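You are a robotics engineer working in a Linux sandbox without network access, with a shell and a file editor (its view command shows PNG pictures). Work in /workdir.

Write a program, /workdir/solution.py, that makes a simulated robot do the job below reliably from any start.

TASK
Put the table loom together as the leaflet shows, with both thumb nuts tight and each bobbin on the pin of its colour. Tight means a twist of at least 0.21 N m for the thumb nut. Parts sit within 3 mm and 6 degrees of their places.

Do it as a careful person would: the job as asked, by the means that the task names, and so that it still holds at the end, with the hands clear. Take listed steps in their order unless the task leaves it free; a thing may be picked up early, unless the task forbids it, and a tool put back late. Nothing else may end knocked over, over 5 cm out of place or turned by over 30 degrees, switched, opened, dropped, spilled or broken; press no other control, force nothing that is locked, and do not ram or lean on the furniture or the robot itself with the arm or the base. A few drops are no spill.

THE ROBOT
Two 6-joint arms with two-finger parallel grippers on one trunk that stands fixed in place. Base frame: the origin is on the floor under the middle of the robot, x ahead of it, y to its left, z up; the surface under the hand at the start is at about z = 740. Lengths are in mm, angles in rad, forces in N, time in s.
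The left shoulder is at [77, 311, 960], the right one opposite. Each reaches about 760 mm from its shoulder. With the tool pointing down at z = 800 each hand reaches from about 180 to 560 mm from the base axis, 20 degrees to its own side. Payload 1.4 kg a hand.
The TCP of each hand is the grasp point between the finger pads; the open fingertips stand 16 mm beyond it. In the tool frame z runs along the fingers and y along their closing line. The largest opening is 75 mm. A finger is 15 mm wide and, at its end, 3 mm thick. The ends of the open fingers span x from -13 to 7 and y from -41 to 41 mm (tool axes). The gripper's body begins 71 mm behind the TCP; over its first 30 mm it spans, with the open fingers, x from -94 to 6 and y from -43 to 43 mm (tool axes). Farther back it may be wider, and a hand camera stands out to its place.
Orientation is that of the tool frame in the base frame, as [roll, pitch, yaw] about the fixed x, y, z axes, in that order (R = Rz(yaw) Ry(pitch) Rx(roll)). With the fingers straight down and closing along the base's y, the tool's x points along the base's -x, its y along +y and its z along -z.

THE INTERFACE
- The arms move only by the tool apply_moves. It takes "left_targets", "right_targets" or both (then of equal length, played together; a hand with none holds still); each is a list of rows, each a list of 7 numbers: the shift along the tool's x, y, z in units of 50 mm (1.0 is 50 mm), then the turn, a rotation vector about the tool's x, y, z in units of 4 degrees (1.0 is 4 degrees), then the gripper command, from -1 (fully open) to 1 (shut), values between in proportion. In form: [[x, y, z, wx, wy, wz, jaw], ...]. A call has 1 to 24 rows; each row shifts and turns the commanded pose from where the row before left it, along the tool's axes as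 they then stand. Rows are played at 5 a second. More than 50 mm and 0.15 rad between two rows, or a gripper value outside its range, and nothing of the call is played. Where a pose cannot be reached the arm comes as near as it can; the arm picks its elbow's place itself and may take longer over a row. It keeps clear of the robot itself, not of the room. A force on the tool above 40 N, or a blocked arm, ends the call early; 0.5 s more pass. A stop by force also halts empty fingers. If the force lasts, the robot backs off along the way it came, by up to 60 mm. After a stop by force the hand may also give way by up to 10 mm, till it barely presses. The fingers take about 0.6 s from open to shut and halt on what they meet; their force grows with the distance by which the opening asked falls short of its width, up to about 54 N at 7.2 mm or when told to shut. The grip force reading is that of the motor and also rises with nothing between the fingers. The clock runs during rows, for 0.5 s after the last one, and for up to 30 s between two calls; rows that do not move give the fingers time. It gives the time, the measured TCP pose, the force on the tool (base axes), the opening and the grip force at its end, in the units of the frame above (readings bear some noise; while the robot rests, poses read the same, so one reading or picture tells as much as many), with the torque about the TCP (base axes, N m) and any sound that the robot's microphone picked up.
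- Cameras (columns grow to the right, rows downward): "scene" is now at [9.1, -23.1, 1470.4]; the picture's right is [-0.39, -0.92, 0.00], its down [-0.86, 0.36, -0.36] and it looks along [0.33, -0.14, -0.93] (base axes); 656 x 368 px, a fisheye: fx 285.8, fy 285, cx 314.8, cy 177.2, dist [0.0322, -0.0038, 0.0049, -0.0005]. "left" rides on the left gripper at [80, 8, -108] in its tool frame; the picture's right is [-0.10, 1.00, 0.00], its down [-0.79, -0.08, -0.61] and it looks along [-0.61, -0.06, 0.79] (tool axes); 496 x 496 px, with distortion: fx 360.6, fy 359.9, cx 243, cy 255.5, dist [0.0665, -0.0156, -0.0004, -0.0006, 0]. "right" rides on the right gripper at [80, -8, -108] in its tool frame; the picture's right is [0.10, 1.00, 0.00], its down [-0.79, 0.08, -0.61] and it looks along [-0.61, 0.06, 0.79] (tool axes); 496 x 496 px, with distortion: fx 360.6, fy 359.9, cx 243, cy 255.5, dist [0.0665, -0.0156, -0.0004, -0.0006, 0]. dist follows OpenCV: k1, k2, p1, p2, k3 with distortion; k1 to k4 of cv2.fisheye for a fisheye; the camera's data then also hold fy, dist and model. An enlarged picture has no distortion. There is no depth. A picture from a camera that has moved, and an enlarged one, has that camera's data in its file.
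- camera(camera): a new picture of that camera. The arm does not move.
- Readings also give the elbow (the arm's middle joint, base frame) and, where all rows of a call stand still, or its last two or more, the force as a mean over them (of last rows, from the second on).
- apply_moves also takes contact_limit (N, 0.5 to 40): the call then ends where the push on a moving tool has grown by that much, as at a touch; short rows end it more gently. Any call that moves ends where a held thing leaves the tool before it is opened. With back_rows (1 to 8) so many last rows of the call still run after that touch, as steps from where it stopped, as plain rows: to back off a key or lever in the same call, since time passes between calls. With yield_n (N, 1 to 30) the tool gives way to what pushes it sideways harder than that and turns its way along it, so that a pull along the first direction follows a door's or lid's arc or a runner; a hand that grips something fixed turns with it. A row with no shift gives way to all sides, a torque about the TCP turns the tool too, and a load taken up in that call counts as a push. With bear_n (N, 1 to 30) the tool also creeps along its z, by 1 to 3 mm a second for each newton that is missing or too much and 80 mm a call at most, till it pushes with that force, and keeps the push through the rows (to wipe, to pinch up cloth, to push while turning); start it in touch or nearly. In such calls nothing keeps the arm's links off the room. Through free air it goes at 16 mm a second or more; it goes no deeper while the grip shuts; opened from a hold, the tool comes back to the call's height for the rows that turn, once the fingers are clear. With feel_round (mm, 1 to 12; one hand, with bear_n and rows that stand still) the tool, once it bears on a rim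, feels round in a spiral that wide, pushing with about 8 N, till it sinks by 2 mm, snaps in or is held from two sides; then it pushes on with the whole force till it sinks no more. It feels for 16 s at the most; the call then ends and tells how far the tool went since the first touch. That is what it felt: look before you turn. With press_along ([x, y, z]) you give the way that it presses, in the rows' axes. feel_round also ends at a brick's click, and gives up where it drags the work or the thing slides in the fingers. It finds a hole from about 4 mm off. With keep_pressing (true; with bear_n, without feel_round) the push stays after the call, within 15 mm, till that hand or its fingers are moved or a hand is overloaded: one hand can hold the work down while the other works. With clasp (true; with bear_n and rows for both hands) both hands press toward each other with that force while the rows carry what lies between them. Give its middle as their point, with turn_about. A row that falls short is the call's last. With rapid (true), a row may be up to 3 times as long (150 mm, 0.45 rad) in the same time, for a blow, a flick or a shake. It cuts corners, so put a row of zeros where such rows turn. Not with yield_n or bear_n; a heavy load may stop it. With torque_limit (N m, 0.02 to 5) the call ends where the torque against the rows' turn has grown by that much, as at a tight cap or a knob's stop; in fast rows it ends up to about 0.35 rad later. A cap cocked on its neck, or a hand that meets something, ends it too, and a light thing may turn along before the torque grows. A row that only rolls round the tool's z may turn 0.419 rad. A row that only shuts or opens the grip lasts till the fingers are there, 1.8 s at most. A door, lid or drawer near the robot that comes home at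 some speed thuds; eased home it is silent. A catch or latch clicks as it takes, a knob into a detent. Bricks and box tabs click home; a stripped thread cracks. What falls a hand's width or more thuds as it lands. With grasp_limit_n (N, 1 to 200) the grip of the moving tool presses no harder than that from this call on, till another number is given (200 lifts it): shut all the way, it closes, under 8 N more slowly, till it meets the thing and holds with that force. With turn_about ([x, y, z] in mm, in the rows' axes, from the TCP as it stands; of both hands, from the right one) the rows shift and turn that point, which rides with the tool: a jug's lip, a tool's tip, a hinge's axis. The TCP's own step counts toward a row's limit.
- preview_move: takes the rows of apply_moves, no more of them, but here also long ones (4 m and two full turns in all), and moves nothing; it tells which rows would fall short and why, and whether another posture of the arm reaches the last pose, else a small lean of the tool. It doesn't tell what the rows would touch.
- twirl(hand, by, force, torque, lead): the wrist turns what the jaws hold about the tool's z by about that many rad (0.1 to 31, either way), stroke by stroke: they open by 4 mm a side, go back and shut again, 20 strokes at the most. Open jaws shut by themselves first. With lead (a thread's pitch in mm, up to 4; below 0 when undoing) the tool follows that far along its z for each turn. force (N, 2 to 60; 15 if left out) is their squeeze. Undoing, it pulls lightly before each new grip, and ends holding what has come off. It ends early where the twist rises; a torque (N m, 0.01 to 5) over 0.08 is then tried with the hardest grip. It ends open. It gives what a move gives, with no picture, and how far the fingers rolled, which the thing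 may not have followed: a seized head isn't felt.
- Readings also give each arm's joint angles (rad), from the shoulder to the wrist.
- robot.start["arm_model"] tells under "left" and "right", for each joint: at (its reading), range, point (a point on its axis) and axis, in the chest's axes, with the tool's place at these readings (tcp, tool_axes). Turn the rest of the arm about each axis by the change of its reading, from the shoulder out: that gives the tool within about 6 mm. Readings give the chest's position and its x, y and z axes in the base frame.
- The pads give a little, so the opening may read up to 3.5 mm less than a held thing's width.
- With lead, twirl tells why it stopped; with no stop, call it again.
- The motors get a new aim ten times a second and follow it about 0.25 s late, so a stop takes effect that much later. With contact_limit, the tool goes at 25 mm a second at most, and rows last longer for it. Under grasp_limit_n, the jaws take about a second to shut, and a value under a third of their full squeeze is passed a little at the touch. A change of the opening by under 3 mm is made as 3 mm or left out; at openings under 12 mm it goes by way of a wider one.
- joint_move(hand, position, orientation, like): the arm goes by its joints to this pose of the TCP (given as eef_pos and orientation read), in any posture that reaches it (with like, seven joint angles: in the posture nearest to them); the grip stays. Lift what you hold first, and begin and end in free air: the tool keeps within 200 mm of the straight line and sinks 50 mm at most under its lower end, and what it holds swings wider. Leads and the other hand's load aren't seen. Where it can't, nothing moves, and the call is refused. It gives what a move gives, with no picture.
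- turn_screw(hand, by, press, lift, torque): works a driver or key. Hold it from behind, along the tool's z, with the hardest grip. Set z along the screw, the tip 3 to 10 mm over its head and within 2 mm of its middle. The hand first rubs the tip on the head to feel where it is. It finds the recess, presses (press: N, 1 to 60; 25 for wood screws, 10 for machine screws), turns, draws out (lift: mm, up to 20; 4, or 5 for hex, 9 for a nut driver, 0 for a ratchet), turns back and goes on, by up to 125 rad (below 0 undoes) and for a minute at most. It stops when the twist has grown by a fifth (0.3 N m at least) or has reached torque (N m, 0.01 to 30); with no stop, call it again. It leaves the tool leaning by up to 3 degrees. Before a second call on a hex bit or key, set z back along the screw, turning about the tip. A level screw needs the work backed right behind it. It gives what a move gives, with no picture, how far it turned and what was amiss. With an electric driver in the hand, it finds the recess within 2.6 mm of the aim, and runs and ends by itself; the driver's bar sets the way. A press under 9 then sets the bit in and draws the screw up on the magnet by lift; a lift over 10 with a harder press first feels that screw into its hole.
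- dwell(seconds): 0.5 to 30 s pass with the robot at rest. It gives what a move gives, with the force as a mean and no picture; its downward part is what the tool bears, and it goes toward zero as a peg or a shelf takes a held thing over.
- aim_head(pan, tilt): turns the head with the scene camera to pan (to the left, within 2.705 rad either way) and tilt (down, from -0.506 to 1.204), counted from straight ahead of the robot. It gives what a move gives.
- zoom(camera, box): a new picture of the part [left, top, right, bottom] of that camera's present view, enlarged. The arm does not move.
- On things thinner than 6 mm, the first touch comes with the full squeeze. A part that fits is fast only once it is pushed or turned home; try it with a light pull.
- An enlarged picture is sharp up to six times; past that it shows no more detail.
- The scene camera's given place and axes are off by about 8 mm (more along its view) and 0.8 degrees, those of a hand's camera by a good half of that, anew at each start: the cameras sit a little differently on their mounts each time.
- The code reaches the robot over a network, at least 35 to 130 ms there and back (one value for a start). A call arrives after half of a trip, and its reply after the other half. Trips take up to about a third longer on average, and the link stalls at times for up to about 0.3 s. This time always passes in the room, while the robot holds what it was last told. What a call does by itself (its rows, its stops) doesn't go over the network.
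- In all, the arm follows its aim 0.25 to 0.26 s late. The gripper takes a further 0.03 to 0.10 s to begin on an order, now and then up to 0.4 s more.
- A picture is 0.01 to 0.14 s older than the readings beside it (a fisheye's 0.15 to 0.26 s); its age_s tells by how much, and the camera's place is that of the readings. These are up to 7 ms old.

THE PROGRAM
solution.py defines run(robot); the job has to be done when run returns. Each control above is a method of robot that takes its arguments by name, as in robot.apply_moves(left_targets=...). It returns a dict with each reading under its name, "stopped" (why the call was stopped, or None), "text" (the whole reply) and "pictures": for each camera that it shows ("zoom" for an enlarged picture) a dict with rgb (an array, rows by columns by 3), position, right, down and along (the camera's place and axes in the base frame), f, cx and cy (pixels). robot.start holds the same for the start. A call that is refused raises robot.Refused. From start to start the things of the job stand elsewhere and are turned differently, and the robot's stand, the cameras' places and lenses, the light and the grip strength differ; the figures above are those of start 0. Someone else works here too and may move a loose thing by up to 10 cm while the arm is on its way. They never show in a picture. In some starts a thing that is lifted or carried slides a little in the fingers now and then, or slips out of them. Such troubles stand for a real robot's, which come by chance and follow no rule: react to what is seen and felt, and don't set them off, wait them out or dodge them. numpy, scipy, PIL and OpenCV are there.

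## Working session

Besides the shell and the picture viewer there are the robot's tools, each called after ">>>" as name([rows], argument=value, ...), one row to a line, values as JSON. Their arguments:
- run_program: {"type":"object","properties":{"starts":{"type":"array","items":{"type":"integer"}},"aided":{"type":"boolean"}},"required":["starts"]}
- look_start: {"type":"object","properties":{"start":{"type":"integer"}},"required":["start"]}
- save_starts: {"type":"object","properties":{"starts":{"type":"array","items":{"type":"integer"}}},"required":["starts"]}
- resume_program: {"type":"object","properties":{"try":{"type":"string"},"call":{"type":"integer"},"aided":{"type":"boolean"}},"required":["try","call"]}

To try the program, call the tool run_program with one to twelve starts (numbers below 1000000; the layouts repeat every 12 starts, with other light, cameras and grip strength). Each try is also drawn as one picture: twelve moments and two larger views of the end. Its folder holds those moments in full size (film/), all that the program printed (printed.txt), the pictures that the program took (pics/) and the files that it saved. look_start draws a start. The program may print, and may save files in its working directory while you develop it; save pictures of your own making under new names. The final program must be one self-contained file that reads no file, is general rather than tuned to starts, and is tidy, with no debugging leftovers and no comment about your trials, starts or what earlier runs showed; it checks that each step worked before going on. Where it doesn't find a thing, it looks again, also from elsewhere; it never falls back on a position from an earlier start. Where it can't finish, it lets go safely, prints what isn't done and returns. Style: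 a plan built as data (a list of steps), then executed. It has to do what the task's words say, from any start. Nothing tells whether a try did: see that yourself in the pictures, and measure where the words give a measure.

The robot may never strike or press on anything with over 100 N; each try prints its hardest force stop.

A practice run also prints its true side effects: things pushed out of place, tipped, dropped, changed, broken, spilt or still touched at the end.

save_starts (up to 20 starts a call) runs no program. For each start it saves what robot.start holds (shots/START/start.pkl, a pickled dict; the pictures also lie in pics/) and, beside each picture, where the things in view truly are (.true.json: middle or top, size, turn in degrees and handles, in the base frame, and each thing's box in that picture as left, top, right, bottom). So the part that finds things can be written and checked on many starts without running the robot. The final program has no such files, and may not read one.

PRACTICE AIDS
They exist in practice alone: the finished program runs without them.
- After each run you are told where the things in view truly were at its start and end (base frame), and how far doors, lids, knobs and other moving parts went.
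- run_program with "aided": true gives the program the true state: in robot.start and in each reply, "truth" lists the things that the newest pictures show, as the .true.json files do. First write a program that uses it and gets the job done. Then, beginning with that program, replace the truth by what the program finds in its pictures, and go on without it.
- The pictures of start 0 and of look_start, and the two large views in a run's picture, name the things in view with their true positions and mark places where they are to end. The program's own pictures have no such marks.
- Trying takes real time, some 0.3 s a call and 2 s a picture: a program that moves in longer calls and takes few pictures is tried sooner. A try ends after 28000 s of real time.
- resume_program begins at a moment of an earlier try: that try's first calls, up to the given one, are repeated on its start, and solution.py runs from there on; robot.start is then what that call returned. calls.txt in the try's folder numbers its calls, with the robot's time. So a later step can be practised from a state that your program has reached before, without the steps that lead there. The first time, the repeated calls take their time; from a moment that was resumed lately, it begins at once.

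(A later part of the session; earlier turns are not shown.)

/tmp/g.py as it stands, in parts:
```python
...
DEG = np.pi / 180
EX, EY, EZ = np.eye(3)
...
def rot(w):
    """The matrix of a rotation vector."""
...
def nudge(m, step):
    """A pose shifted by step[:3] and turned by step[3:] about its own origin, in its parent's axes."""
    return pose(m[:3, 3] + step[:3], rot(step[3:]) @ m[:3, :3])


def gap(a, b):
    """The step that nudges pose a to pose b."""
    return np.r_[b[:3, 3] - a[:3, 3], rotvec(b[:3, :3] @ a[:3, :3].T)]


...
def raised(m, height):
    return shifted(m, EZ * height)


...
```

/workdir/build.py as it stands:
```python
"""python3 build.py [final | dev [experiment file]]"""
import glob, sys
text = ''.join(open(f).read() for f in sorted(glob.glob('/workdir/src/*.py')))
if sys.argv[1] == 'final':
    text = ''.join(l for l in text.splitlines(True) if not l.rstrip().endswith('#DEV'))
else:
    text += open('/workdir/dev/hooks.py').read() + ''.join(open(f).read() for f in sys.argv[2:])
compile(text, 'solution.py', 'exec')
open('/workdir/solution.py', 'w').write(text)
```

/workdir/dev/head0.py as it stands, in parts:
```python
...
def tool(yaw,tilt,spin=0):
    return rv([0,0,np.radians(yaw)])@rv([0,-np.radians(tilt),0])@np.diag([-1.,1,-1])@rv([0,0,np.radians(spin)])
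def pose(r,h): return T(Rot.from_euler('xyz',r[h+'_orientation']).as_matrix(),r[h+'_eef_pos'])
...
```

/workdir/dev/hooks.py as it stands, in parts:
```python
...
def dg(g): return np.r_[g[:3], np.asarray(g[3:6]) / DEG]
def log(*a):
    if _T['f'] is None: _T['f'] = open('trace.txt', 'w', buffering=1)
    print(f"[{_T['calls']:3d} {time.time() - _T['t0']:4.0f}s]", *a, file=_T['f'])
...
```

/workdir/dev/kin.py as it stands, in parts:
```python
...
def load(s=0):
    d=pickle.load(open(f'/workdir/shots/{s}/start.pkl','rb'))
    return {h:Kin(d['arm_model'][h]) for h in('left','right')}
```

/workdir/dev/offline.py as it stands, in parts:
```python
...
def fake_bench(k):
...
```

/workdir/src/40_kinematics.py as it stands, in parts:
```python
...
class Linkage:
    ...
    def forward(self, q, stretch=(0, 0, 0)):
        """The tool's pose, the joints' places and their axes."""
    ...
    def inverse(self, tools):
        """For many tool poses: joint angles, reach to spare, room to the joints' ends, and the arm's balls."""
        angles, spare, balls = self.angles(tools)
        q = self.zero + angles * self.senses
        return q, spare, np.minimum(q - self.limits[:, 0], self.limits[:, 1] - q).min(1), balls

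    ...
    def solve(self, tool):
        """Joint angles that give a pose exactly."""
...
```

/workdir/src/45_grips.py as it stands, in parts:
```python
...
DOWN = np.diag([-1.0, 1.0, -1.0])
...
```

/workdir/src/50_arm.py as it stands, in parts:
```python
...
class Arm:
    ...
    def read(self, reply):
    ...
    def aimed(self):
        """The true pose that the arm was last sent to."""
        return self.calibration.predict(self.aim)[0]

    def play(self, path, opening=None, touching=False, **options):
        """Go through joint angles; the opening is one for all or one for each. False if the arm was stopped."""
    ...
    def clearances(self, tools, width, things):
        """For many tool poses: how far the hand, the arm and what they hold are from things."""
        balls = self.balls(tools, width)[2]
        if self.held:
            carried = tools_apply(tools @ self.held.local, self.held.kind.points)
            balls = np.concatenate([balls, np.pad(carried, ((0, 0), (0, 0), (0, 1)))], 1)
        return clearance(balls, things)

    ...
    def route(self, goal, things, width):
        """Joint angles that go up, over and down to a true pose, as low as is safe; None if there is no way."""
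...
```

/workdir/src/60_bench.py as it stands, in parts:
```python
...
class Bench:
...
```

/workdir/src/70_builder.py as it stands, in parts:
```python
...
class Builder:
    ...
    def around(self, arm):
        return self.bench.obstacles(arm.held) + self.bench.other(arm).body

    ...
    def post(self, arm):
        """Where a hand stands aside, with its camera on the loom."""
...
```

```bash
cd /workdir; cut -c1-230 runs/015_start4/trace.txt | head -90; cut -c1-200 runs/015_start3/trace.txt | head -8
```

```text
[  5   17s]   p001 survey
[  6   21s]   p002 mount left 0.94
[  7   22s]   p003 mount right 0.88
[  9   29s]   p004 look left hand [ 0.9  3.2  3.6  0.4 -1.8 -0.4] rest [  0.7 804. ]
[ 11   35s]   p005 look right hand [-0.9  6.5 -5.2  4.2  5.4 -3.4] rest [  0.8 937.8]
[ 11   35s] saved state 11
[ 11   35s] STEP right side
[ 11   36s]   direct 3.4
[ 11   36s]   leg 3.4 right pick [478. 195. 814.] lean 68 az 0 tiltY -0 spare 24 room 0.60 put [ 527. -195.  818.] lean 67 az 0 tiltY 0 spare 257 room 0.59 grip [-82.4   0.   70.1]
[ 14   49s]     lag [ 1.5 -1.5 -0.9 -0.2  0.1 -0.1] bias [0. 0. 0. 0. 0. 0.] sense [-1.  1.  1. -1. -1. -1.]
[ 15   51s]   p006 look right hand [ 15.2 -10.1  -6.9  -3.8  -0.4  -0.5] rest [  0.6 317.2] loom side [ 0.1  0.1  0.   0.   0.  -0.9] [  0.7 146.8]
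[ 17   56s]   p007 look right hand [-1.2 -1.3 -0.5 -0.1 -0.1  0.3] rest [  0.7 472.3] loom side [ 0.3 -0.1 -0.   0.   0.   0.2] [  0.7 138. ]
[ 17   56s]   at grip, off [-1.6 -2.6 -2.4 -0.5 -0.   0.1]
[ 17   56s]     lag [-0.   1.6  1.9  0.5 -0.1  0. ] bias [ 1.5 -1.5 -0.9 -0.2  0.1 -0.1] sense [-0.9  1.   1.  -1.  -0.9 -0.9]
[ 19   60s]   p008 look right hand [-0.2 -0.1  0.1 -0.1 -0.   0.1] rest [  0.7 487.2] loom side [ 0.3 -0.1 -0.   0.   0.   0.4] [  0.8 139. ]
[ 19   60s]   at grip, off [-0.3  0.7  0.3 -0.1  0.2 -0.2]
[ 20   64s]   width 15.7 of 16.0
[ 22   70s]   p009 look right hand [-0.5 -0.2 -1.6 -0.1  0.1  0.1] rest [  0.7 495.9] loom side [ 0.2 -0.1  0.3  0.   0.2  0.1] [  0.7 107. ]
[ 25   95s]     lag [ 5.8  0.3 12.   0.4 -2.8 -0.3] bias [ 1.4  0.1  0.9  0.3  0.1 -0.1] sense [ 1.  1.  1. -1.  1.  1.]
[ 27   99s]   p010 look right hand [ 4.1  2.2 -4.4  0.3  0.4  0.2] rest [  0.7 873.1] loom side [ 0.7 -0.1 -0.   0.1  0.5 -1.2] [  0.8 382. ]
[ 28  106s]     lag [ 0.3  0.5  2.5  0.2 -0.6  0.1] bias [ 7.2  0.4 12.9  0.8 -2.7 -0.4] sense [ 1.  1.  1. -1.  1.  1.]
[ 30  109s]   p011 look right hand [-0.3 -0.5 -0.8  0.   0.2 -0.1] rest [  0.7 905.1] loom side [-0.1  0.1  0.1  0.1 -0.   0.2] [  0.7 388. ]
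[ 30  109s]   over seat, off [-1.6 -1.7 -4.2 -0.1  0.7 -0.3] truth-est [ 0.3 -1.3  0.2]
[ 31  116s]     lag [-0.1  0.4 -0.1  0.2  0.2  0.2] bias [ 7.5  1.  15.4  1.  -3.3 -0.3] sense [ 1.  1.  1. -1.  1.  1.]
[ 33  119s]   p012 look right hand [ 0.2 -0.1  0.3  0.1 -0.  -0. ] rest [  0.7 921.5] loom side [ 0.1 -0.1  0.1  0.1  0.   0.1] [  0.7 382. ]
[ 33  119s]   over seat, off [ 0.8 -1.   0.7 -0.1 -0.2 -0.4] truth-est [-0.2 -1.8  0.4]
[ 34  129s]   pressed, off [ 5.4 -1.9 16.2  0.2 -3.4 -1. ] F [-11.1  -1.6   8.2]
[ 36  137s]     lag [-0.1 -0.9  0.8 -0.3 -0.  -0.2] bias [ 7.4  1.4 15.4  1.2 -3.  -0.1] sense [-0.9  1.   1.  -1.  -0.9  1. ]
[ 38  140s]   p013 look right hand [ 0.6  0.6 -0.5  0.1  0.1  0.2] rest [  0.7 899.2] loom side [ 3.5  0.2  1.5 -0.1  2.7 -0.5] [  0.5 401.6]
[ 38  140s]   over seat, off [ 0.9  3.  -4.3  0.   2.7  0.9] truth-est [-4.1 -1.8  0.4]
[ 39  146s]     lag [-0.1  1.5 -0.   0.4 -0.3  0.1] bias [ 7.3  0.5 16.1  0.8 -3.  -0.3] sense [-0.9  1.   0.6 -1.  -0.9  1. ]
[ 41  149s]   p014 look right hand [-0.7  0.3  0.9  0.1 -0.   0.1] rest [  0.7 907. ] loom side [ 1.   0.  -2.5  0.   0.1  0.1] [  0.6 395. ]
[ 41  149s]   over seat, off [-4.1 -1.5  0.4 -0.1  0.3 -0.1] truth-est [-0.1 -1.4 -0.4]
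[ 42  155s]     lag [-1.  -0.9 -0.8 -0.2  0.2  0.1] bias [ 7.2  2.  16.1  1.2 -3.3 -0.2] sense [-0.9  1.  -1.  -1.  -0.9  1. ]
[ 44  158s]   p015 look right hand [-0.1  0.2 -0.5  0.   0.   0. ] rest [  0.7 896.1] loom side [ 0.2  0.  -0.5 -0.   0.1  0.2] [  0.7 388. ]
[ 44  158s]   over seat, off [ 0.7  1.3  0.5  0.4 -0.1 -0.1] truth-est [ 0.5 -1.7 -0.4]
[ 45  169s]   pressed, off [11.6  1.2 15.6  0.9 -3.6 -0.4] F [-1.8 -1.4  2.5]
[ 47  177s]     lag [ 0.5 -1.2 -0.3 -0.  -0.1 -0.2] bias [ 6.2  1.2 15.4  1.  -3.1 -0.1] sense [-0.9  1.   0.5 -1.  -0.9  1. ]
[ 49  180s]   p016 look right hand [ 0.1  0.2 -0.4  0.1  0.   0. ] rest [  0.7 888.1] loom side [ 0.7  0.  -0.1  0.1 -1.3  0.4] [  0.3 390. ]
[ 49  180s]   over seat, off [-0.7  1.9 -0.2  0.5 -1.2 -0.1] truth-est [ 0.  -1.2 -5.6]
[ 50  184s]     lag [ 0.4  0.5 -0.3  0.1  0.1 -0. ] bias [ 6.7 -0.1 15.1  1.  -3.2 -0.4] sense [-0.9  1.   1.  -1.  -0.9  1. ]
[ 52  187s]   p017 look right hand [ 0.2 -0.1  0.1 -0.   0.   0. ] rest [  0.8 913.1] loom side [-0.1 -0.   0.1  0.1 -0.1  0.4] [  0.4 380. ]
[ 52  187s]   over seat, off [ 0.3 -0.6  0.7  0.3 -0.2 -0.2] truth-est [ 0.2  0.2 -5.6]
[ 53  197s]   pressed, off [ 5.6  1.   9.2  0.9 -2.3 -0.5] F [-7.4 -1.1  4.3]
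[ 55  206s]     lag [-0.6 -0.1 -0.3 -0.1  0.1 -0. ] bias [ 7.1  0.4 14.7  1.1 -3.  -0.4] sense [-0.9  1.   1.  -1.  -0.9  1. ]
[ 57  208s]   p018 look right hand [ 0.1  0.1 -0.4 -0.   0.1  0.1] rest [  0.7 906.1] loom side [ 0.  -0.  -0.2  0.   0.   0.4] [  0.3 380. ]
[ 57  208s]   over seat, off [ 0.7  0.4  0.6  0.5 -0.  -0.1] truth-est [-0.4  0.3 -5.5]
[ 58  217s]   pressed, off [ 4.8 -0.2  8.1  0.5 -2.1 -0.7] F [-6.7 -0.8  4.1]
[ 59  221s] Traceback (most recent call last):
  File "solution.py", line 1500, in run
    try: (globals().get('experiment') or _run)(R)
         ~~~~~~~~~~~~~~~~~~~~~~~~~~~~~~~~~~~~~^^^
  File "solution.py", line 1528, in experiment
    do_steps(b, B, None)
    ~~~~~~~~^^^^^^^^^^^^
  File "solution.py", line 1521, in do_steps
    B.carry(part, seat, stages); part.step = step['name']; done[step['name']] = part
    ~~~~~~~^^^^^^^^^^^^^^^^^^^^
  File "solution.py", line 1393, in carry
    self.place(leg.arm, leg.seat)
    ~~~~~~~~~~^^^^^^^^^^^^^^^^^^^
  File "solution.py", line 1370, in place
    raise Setback(f'the {part.name} does not go in')
<run_path>.Setback: the loom side does not go in

[ 59  221s] end; robot time 204 cpu 18 clock 90.9
[  5   16s]   p001 survey
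[  6   19s]   p002 mount left 0.88
[  7   20s]   p003 mount right 0.97
[  7   20s] Traceback (most recent call last):
  File "solution.py", line 1500, in run
    try: (globals().get('experiment') or _run)(R)
         ~~~~~~~~~~~~~~~~~~~~~~~~~~~~~~~~~~~~~^^^
  File "solution.py", line 1526, in experiment
```

```bash
cd /workdir; ls runs/*/log.pkl; sed -n 30,36p runs/015_start4/calls.txt | cut -c1-200; python3 - <<'E'
import pickle,glob
L=pickle.load(open(glob.glob('runs/012*/log.pkl')[0],'rb'))
print(len(L))
for n,k,r in L[:60]:
    if n=='apply_moves': print(n,[ (a,len(v)) if 'targets' in a else (a,v) for a,v in k.items()], r.get('stopped'), r['left_force'], r['left_torque'])
    elif n not in('zoom','camera'): print(n,k)
E
```

```text
runs/004_start0/log.pkl
runs/005_start0/log.pkl
runs/005_start12/log.pkl
runs/006_start0/log.pkl
30 45.2 s zoom
31 48.2 s apply_moves
32 48.2 s zoom
33 48.3 s zoom
34 53.2 s apply_moves
35 55.0 s apply_moves
36 57.0 s apply_movesTraceback (most recent call last):
  File "<stdin>", line 2, in <module>
IndexError: list index out of range
```

View /workdir/runs/015_start0/film.png

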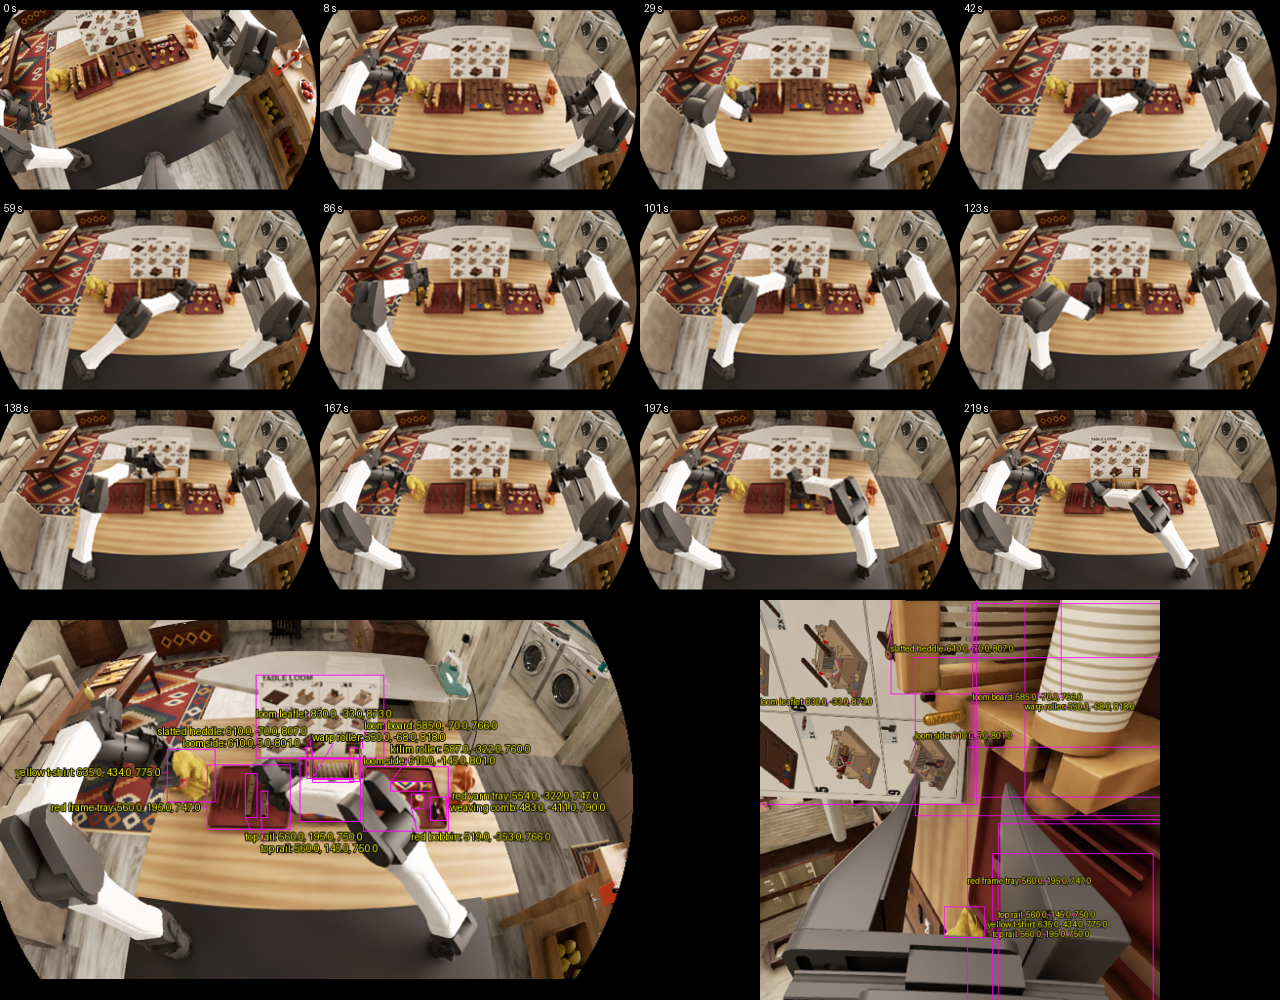

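```bash
cd /workdir; cat > dev/e5.py <<'E'
def experiment(R):
    b = Bench(R); L = b.arms[0]; data = []; rnd = np.random.default_rng(1)
    def rec():
        qc = L.link.solve(L.command); tool, pts, ax = L.link.forward(L.q)
        J = np.vstack([np.cross(ax, tool[:3, 3] - pts).T / 1000, ax.T])
        data.append((qc - L.q, J.T @ np.r_[L.force, L.torque], L.force, L.torque, L.q))
    for T in (pose((420, 200, 750), rot(-EY * 40 * DEG) @ DOWN), pose((400, 60, 750), rot(-EZ * 30 * DEG) @ rot(-EY * 15 * DEG) @ DOWN)):
        a = L.link.solve(raised(T, 60)); L.play(list(np.linspace(L.aim, a, 14)), 0.0)
        L.play([L.link.solve(raised(T, h)) for h in (40, 20, 10, 0, -10, -10, -10)], touching=True); rec()
        for k in range(9):
            s = np.r_[rnd.uniform(-14, 14, 2), rnd.uniform(-45, -25), rnd.uniform(-5, 5, 3) * DEG]
            L.play([L.link.solve(nudge(T, s))] * 4, touching=True); rec()
        L.play([L.link.solve(raised(T, h)) for h in (0, 30, 60)])
    pickle.dump(data, open('k.pkl', 'wb'))
E
python3 build.py dev dev/e5.py
```

```text
(no output)
```

>>> run_program(starts=[0])

```text
start 0: the program ran to its end; ended at 37 s after 24 calls; force stops 9, the hardest at 62 N; side effects: none; picture: runs/016_start0/film.png
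truly, at the start (base frame, mm): loom side middle [560.0, 295.0, 797.0], turned -90.0 degrees; top rail middle [560.0, 195.0, 750.0], turned -90.0 degrees; loom side middle [560.0, 245.0, 797.0], turned -90.0 degrees; top rail middle [560.0, 145.0, 750.0], turned -90.0 degrees; kilim roller middle [585.0, -322.0, 760.0], turned -91.0 degrees; warp roller middle [648.0, -323.0, 760.0], turned -91.0 degrees; slatted heddle middle [560.0, 95.0, 803.0], turned 0.0 degrees; weaving comb middle [483.0, -411.0, 790.0], turned -1.0 degrees; red bobbin middle [519.0, -353.0, 766.0], turned -91.0 degrees; blue bobbin middle [521.0, -229.0, 766.0], turned -91.0 degrees; yellow bobbin middle [520.0, -291.0, 766.0], turned -91.0 degrees; thumb nut middle [458.0, -261.0, 751.0], turned 89.0 degrees; thumb nut middle [458.0, -326.0, 751.0], turned 89.0 degrees; red yarn tray middle [554.0, -322.0, 747.0], turned -91.0 degrees; yellow t-shirt middle [635.0, 434.0, 775.0], its own corners (two of the hem, then the upper outer ends) [[656.0, 344.0, 754.0], [669.0, 429.0, 742.0], [707.0, 504.0, 741.0], [545.0, 395.0, 744.0]], the middle of its top edge [594.0, 520.0, 744.0], 22% lying open; orange napkin middle [619.0, -567.0, 758.0], its own corners [[627.0, -548.0, 741.0], [721.0, -593.0, 741.0], [531.0, -557.0, 780.0], [483.0, -553.0, 741.0]], 22% lying open
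truly, at the end (base frame, mm): loom side middle [560.0, 295.0, 797.0], turned -90.0 degrees; top rail middle [560.0, 195.0, 750.0], turned -90.0 degrees; loom side middle [560.0, 245.0, 797.0], turned -90.0 degrees; top rail middle [560.0, 145.0, 750.0], turned -90.0 degrees; kilim roller middle [585.0, -322.0, 760.0], turned -91.0 degrees; warp roller middle [648.0, -323.0, 760.0], turned -91.0 degrees; slatted heddle middle [560.0, 95.0, 803.0], turned 0.0 degrees; weaving comb middle [483.0, -411.0, 790.0], turned -1.0 degrees; red bobbin middle [519.0, -353.0, 766.0], turned -91.0 degrees; blue bobbin middle [521.0, -229.0, 766.0], turned -91.0 degrees; yellow bobbin middle [520.0, -291.0, 766.0], turned -91.0 degrees; thumb nut middle [458.0, -261.0, 751.0], turned 89.0 degrees; thumb nut middle [458.0, -326.0, 751.0], turned 89.0 degrees; red frame tray middle [560.0, 195.0, 747.0], turned -90.0 degrees; loom board middle [585.0, -70.0, 766.0], turned -90.0 degrees; red yarn tray middle [554.0, -322.0, 747.0], turned -91.0 degrees
```

```bash
cd /workdir; cut -c1-260 runs/016_start0/trace.txt | head -12; python3 - <<'E'
import pickle,numpy as np
np.set_printoptions(precision=2,suppress=True,linewidth=220)
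d=pickle.load(open('runs/016_start0/k.pkl','rb'))
for dq,tau,F,T,q in d: print(dq*1000,tau,F,T)
E
```

```text
[  3   11s]   STOPPED left: stopped in row 2 (left hand): the force on the tool passed its limit at 55 N (the readings are from after the stop); the commanded pose is now the measured one F [-2.1  0.   2.9]
[  4   12s]   STOPPED left: stopped in row 3 (left hand): the force on the tool passed its limit at 56 N (the readings are from after the stop); the commanded pose is now the measured one F [ 0.6  0.6 -0.1]
[  5   13s]   STOPPED left: stopped in row 3 (left hand): the force on the tool passed its limit at 62 N (the readings are from after the stop); the commanded pose is now the measured one F [-3.4 -0.5  3.4]
[  6   15s]   STOPPED left: stopped in row 4 (left hand): the force on the tool passed its limit at 48 N (the readings are from after the stop); the commanded pose is now the measured one F [-0.4 -1.2 -0.4]
[  7   16s]   STOPPED left: stopped in row 2 (left hand): the force on the tool passed its limit at 60 N (the readings are from after the stop); the commanded pose is now the measured one F [-1.8 -0.7  1.1]
[  8   18s]   STOPPED left: stopped in row 3 (left hand): the force on the tool passed its limit at 48 N (the readings are from after the stop); the commanded pose is now the measured one F [-2.1 -0.2  5.5]
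[  9   20s]   STOPPED left: stopped in row 3 (left hand): the force on the tool passed its limit at 51 N (the readings are from after the stop); the commanded pose is now the measured one F [-1.4  0.4  1.9]
[ 10   22s]   STOPPED left: stopped in row 3 (left hand): the force on the tool passed its limit at 47 N (the readings are from after the stop); the commanded pose is now the measured one F [-0.6 -0.1  0.2]
[ 11   23s]   STOPPED left: stopped in row 3 (left hand): the force on the tool passed its limit at 43 N (the readings are from after the stop); the commanded pose is now the measured one F [-2.4  0.2  0.9]
[ 24   49s] end; robot time 48 cpu 2 clock 36.9
[ -2.56  45.68  -0.53 -38.47  -8.94  -0.08] [ 0.45 -3.42  0.76  0.29  0.12 -0.06] [-9.5  1.4 15.6] [-0.02  0.08 -0.01]
[-1.21  0.1  -0.46 -0.83 -2.3  -1.49] [ 0.2  -0.64  0.19  0.02  0.04 -0.02] [-2.1  0.   2.9] [ 0.03 -0.06  0.01]
[ 0.59 -0.11  1.   -0.99  0.57  0.06] [-0.28 -0.06 -0.15 -0.08  0.09  0.01] [ 0.6  0.6 -0.1] [-0.04  0.    0.01]
[ 0.06  0.72 -0.14 -1.04 -0.77  0.62] [ 0.5  -0.6   0.55  0.08 -0.1   0.02] [-3.4 -0.5  3.4] [ 0.02 -0.07  0.01]
[ 0.72  0.89  0.13 -0.81  0.85 -0.58] [ 0.44  0.12  0.05  0.03 -0.21  0.08] [-0.4 -1.2 -0.4] [-0.01  0.    0.03]
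[ 0.46 -0.43  0.88 -1.59  1.91  1.5 ] [ 0.4  -0.11  0.36  0.12 -0.14  0.06] [-1.8 -0.7  1.1] [-0.02 -0.02  0.03]
[ 0.42 -0.25  0.06 -1.5  -0.56 -0.82] [ 0.3  -1.46 -0.3  -0.15  0.11 -0.06] [-2.1 -0.2  5.5] [ 0.04  0.07 -0.01]
[ 0.02  0.4  -0.22  1.69 -0.49 -0.54] [-0.02 -0.42  0.17 -0.01  0.07  0.01] [-1.4  0.4  1.9] [-0.02 -0.05  0.02]
[-0.17  0.37  1.06 -0.83 -2.05 -0.36] [ 0.07  0.09  0.23  0.13 -0.    0.  ] [-0.6 -0.1  0.2] [0.03 0.04 0.03]
[ 1.17  0.47 -0.72  2.3   1.3  -0.25] [ 0.19  0.11  0.75  0.27 -0.03 -0.01] [-2.4  0.2  0.9] [-0.02 -0.06 -0.02]
[  3.78  35.06  19.51 -54.61   4.41  -1.95] [-0.23 -3.18 -0.89  0.61  0.1  -0.04] [-2.   2.1  9.7] [0.07 0.06 0.  ]
[ 19.06  71.81  29.59 -99.09 -26.71  20.1 ] [-1.21 -5.37 -1.44  1.29  0.56 -0.19] [-2.   5.  16.1] [ 0.05  0.1  -0.01]
[  13.95   76.38   37.9  -130.46  -41.     14.05] [-0.91 -6.68 -2.29  1.14  0.49 -0.14] [-1.9  4.  19.1] [0.09 0.09 0.01]
[  2.05  69.6   45.16 -95.39  -2.56  16.65] [ 0.45 -6.73 -2.6   0.56  0.13 -0.06] [-3.7  1.3 19.1] [0.04 0.08 0.  ]
[   2.57   87.27   32.18 -166.4    17.3    15.  ] [ 0.01 -6.55 -1.05  1.94 -0.27 -0.01] [-6.9  4.9 21.2] [ 0.12  0.08 -0.04]
[  -1.66   78.47   38.52 -130.59   45.99  -12.48] [ 0.46 -6.52 -1.73  1.38 -0.5   0.14] [-5.5  2.5 19.8] [ 0.09  0.09 -0.01]
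[  16.05   76.07   36.96 -178.63   11.4    11.8 ] [-0.35 -7.41 -1.85  1.59  0.01  0.02] [-5.6  4.9 22.7] [0.1  0.07 0.03]
[  10.43  101.34   38.53 -191.31    0.73   13.99] [-0.96 -8.9  -2.59  1.4   0.26 -0.09] [-5.2  6.5 26.9] [0.16 0.08 0.  ]
[  8.87  92.49  38.99 -97.81   5.97  14.2 ] [-0.16 -7.31 -2.52  0.97  0.12 -0.08] [-3.7  3.2 21.2] [ 0.07  0.08 -0.03]
[  -3.72   81.51   22.05 -124.82   18.8    -9.34] [ 0.45 -5.68 -1.33  1.3  -0.25  0.08] [-5.5  2.5 17.6] [0.12 0.05 0.01]
```

```bash
cd /workdir; cat > /tmp/b.py <<'E'
exec(open('/workdir/dev/offline.py').read())
b=fake_bench(0); K=np.array([80,80,80,10,10,10])*1e3
def sag(arm,T,com):
    q=arm.link.solve(T); tool,p,a=arm.link.forward(q)
    d=np.cross(a,np.array(com)-p)@EZ/K
    return dg(gap(tool,arm.link.forward(q+d)[0]))
L,R=b.arms
print('side r',sag(L,pose((567,-145,833),rot(-EY*67*DEG)@DOWN),(610,-145,815)),'seen 6.3 -3 16 -2.1 -2')
print('side l',sag(L,pose((605,5,840),rot(-EY*52*DEG)@DOWN),(610,5,815)),'seen 7.4 -3.8 11.5 -1.2 -2.2')
print('side r4',sag(R,pose((527,-195,837),rot(-EY*67*DEG)@DOWN),(610,-195,815)),'seen 7.3 1 15.4 1 -3.2')
print('heddle',sag(L,pose((610,-45,875),rot(-EZ*90*DEG)@rot(-EY*83*DEG)@DOWN),(610,-70,830)),'seen 2.1 .3 3.6 -.1 -.7')
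print('warp',sag(R,pose((545,-72,850),rot(-EY*32*DEG)@rot(-EZ*90*DEG)@DOWN),(550,-70,840)),'seen 2.6 1.5 5 .3 -1')
E
python3 /tmp/b.py
```

```text
side r [ 3.29 -2.4  10.64 -1.23 -1.33  0.37] seen 6.3 -3 16 -2.1 -2
side l [ 4.23 -2.04  8.56 -0.72 -1.36  0.18] seen 7.4 -3.8 11.5 -1.2 -2.2
side r4 [ 5.93  1.43 10.32  0.63 -2.17 -0.14] seen 7.3 1 15.4 1 -3.2
heddle [ 1.4  -0.93  8.28 -0.58 -1.32 -0.34] seen 2.1 .3 3.6 -.1 -.7
warp [ 4.62  2.14  7.02  0.69 -1.3  -0.11] seen 2.6 1.5 5 .3 -1
```

```bash
cd /workdir; cat > /tmp/b.py <<'E'
exec(open('/workdir/dev/offline.py').read())
for k in range(12):
    b=fake_bench(k); B=Builder(b)
    for a in b.arms:
        g=B.post(a); T=np.array([a.aimed,g]); q,sp,room,_=a.link.inverse(T)
        print(k,a.name,a.aimed[:3,3],q[1],sp,room,a.clearances(T,75,B.around(a)), a.route(g,B.around(a),75) is not None)
print(a.link.limits)
E
python3 /tmp/b.py
```

```text
0 left [266.   456.59 959.76] [-0.28  0.09  1.6   1.1   0.95 -1.  ] [150.98 114.87] [0.29 0.44] [40. 40.] True
0 right [ 257.72 -468.49  981.74] [-0.38  0.18  1.5   1.15  1.   -1.04] [136.73  99.07] [0.21 0.39] [40. 40.] True
1 left [ 267.11  453.73 1010.53] [-0.28  0.09  1.6   1.1   0.95 -1.  ] [117.   114.57] [0.1  0.44] [40. 40.] True
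1 right [ 253.14 -468.54  958.99] [-0.38  0.18  1.5   1.15  1.   -1.04] [153.67  98.82] [0.29 0.38] [40. 40.] True
2 left [266.45 452.27 995.41] [-0.28  0.08  1.61  1.1   0.95 -1.  ] [128.1  115.61] [0.15 0.44] [40. 40.] True
2 right [ 255.97 -470.87 1009.01] [-0.38  0.18  1.5   1.15  1.   -1.04] [117.69  98.78] [0.1  0.38] [40. 40.] True
3 left [ 315.27  235.54 1025.84] [-0.35  0.16  1.53  1.14  0.98 -1.03] [ 96.38 103.77] [0.02 0.4 ] [40. 40.] False
3 right [ 281.66 -429.81  959.05] [-0.31  0.11  1.57  1.12  0.96 -1.02] [150.89 110.46] [0.3  0.42] [40. 40.] True
4 left [280.   435.91 992.97] [-0.24  0.06  1.63  1.07  0.94 -0.98] [127.39 119.76] [0.17 0.46] [40. 40.] True
4 right [ 241.25 -490.05 1021.17] [-0.42  0.23  1.45  1.17  1.02 -1.04] [108.51  91.57] [0.05 0.37] [40. 40.] True
5 left [282.05 435.75 959.64] [-0.23  0.05  1.63  1.07  0.93 -0.98] [148.01 120.49] [0.29 0.46] [40. 40.] True
5 right [ 239.55 -488.49  960.72] [-0.42  0.23  1.44  1.17  1.03 -1.04] [152.23  90.84] [0.29 0.37] [40. 40.] True
6 left [ 235.4   489.34 1016.42] [-0.35  0.15  1.53  1.14  0.98 -1.03] [115.44 103.56] [0.07 0.4 ] [40. 40.] True
6 right [ 282.65 -429.98  958.25] [-0.31  0.11  1.57  1.12  0.96 -1.02] [150.94 110.19] [0.3  0.42] [40. 40.] True
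7 left [267.9  455.49 958.77] [-0.28  0.08  1.6   1.1   0.95 -1.  ] [150.89 115.29] [0.3  0.44] [40. 40.] True
7 right [ 255.9  -471.12  998.28] [-0.38  0.18  1.5   1.15  1.   -1.04] [125.45  98.71] [0.15 0.38] [40. 40.] True
8 left [264.88 456.51 959.47] [-0.28  0.08  1.6   1.1   0.95 -1.  ] [151.35 115.21] [0.29 0.44] [40. 40.] True
8 right [ 257.31 -467.81 1006.81] [-0.38  0.18  1.5   1.15  1.   -1.04] [119.09  98.62] [0.11 0.38] [40. 40.] True
9 left [ 235.14  489.93 1017.98] [-0.35  0.15  1.53  1.14  0.98 -1.03] [114.16 103.74] [0.07 0.4 ] [40. 40.] True
9 right [ 283.34 -431.16 1010.29] [-0.31  0.11  1.57  1.12  0.96 -1.02] [114.21 110.4 ] [0.09 0.42] [40. 40.] True
10 left [ 303.94  136.19 1002.92] [-0.31  0.12  1.57  1.12  0.96 -1.02] [ 94.59 109.41] [0.1  0.42] [40. 40.] True
10 right [ 270.3  -449.59 1013.02] [-0.35  0.14  1.54  1.14  0.98 -1.03] [114.74 105.1 ] [0.09 0.4 ] [40. 40.] True
11 left [266.46 455.49 959.89] [-0.27  0.08  1.6   1.1   0.95 -1.  ] [150.77 115.38] [0.29 0.44] [40. 40.] True
11 right [ 256.87 -469.9  1011.93] [-0.38  0.18  1.5   1.15  1.   -1.04] [115.49  98.82] [0.09 0.39] [40. 40.] True
[[-2.58  3.02]
 [-1.54  2.06]
 [ 0.03  3.05]
 [-1.54  1.54]
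 [ 0.03  3.11]
 [-2.06  2.06]]
```

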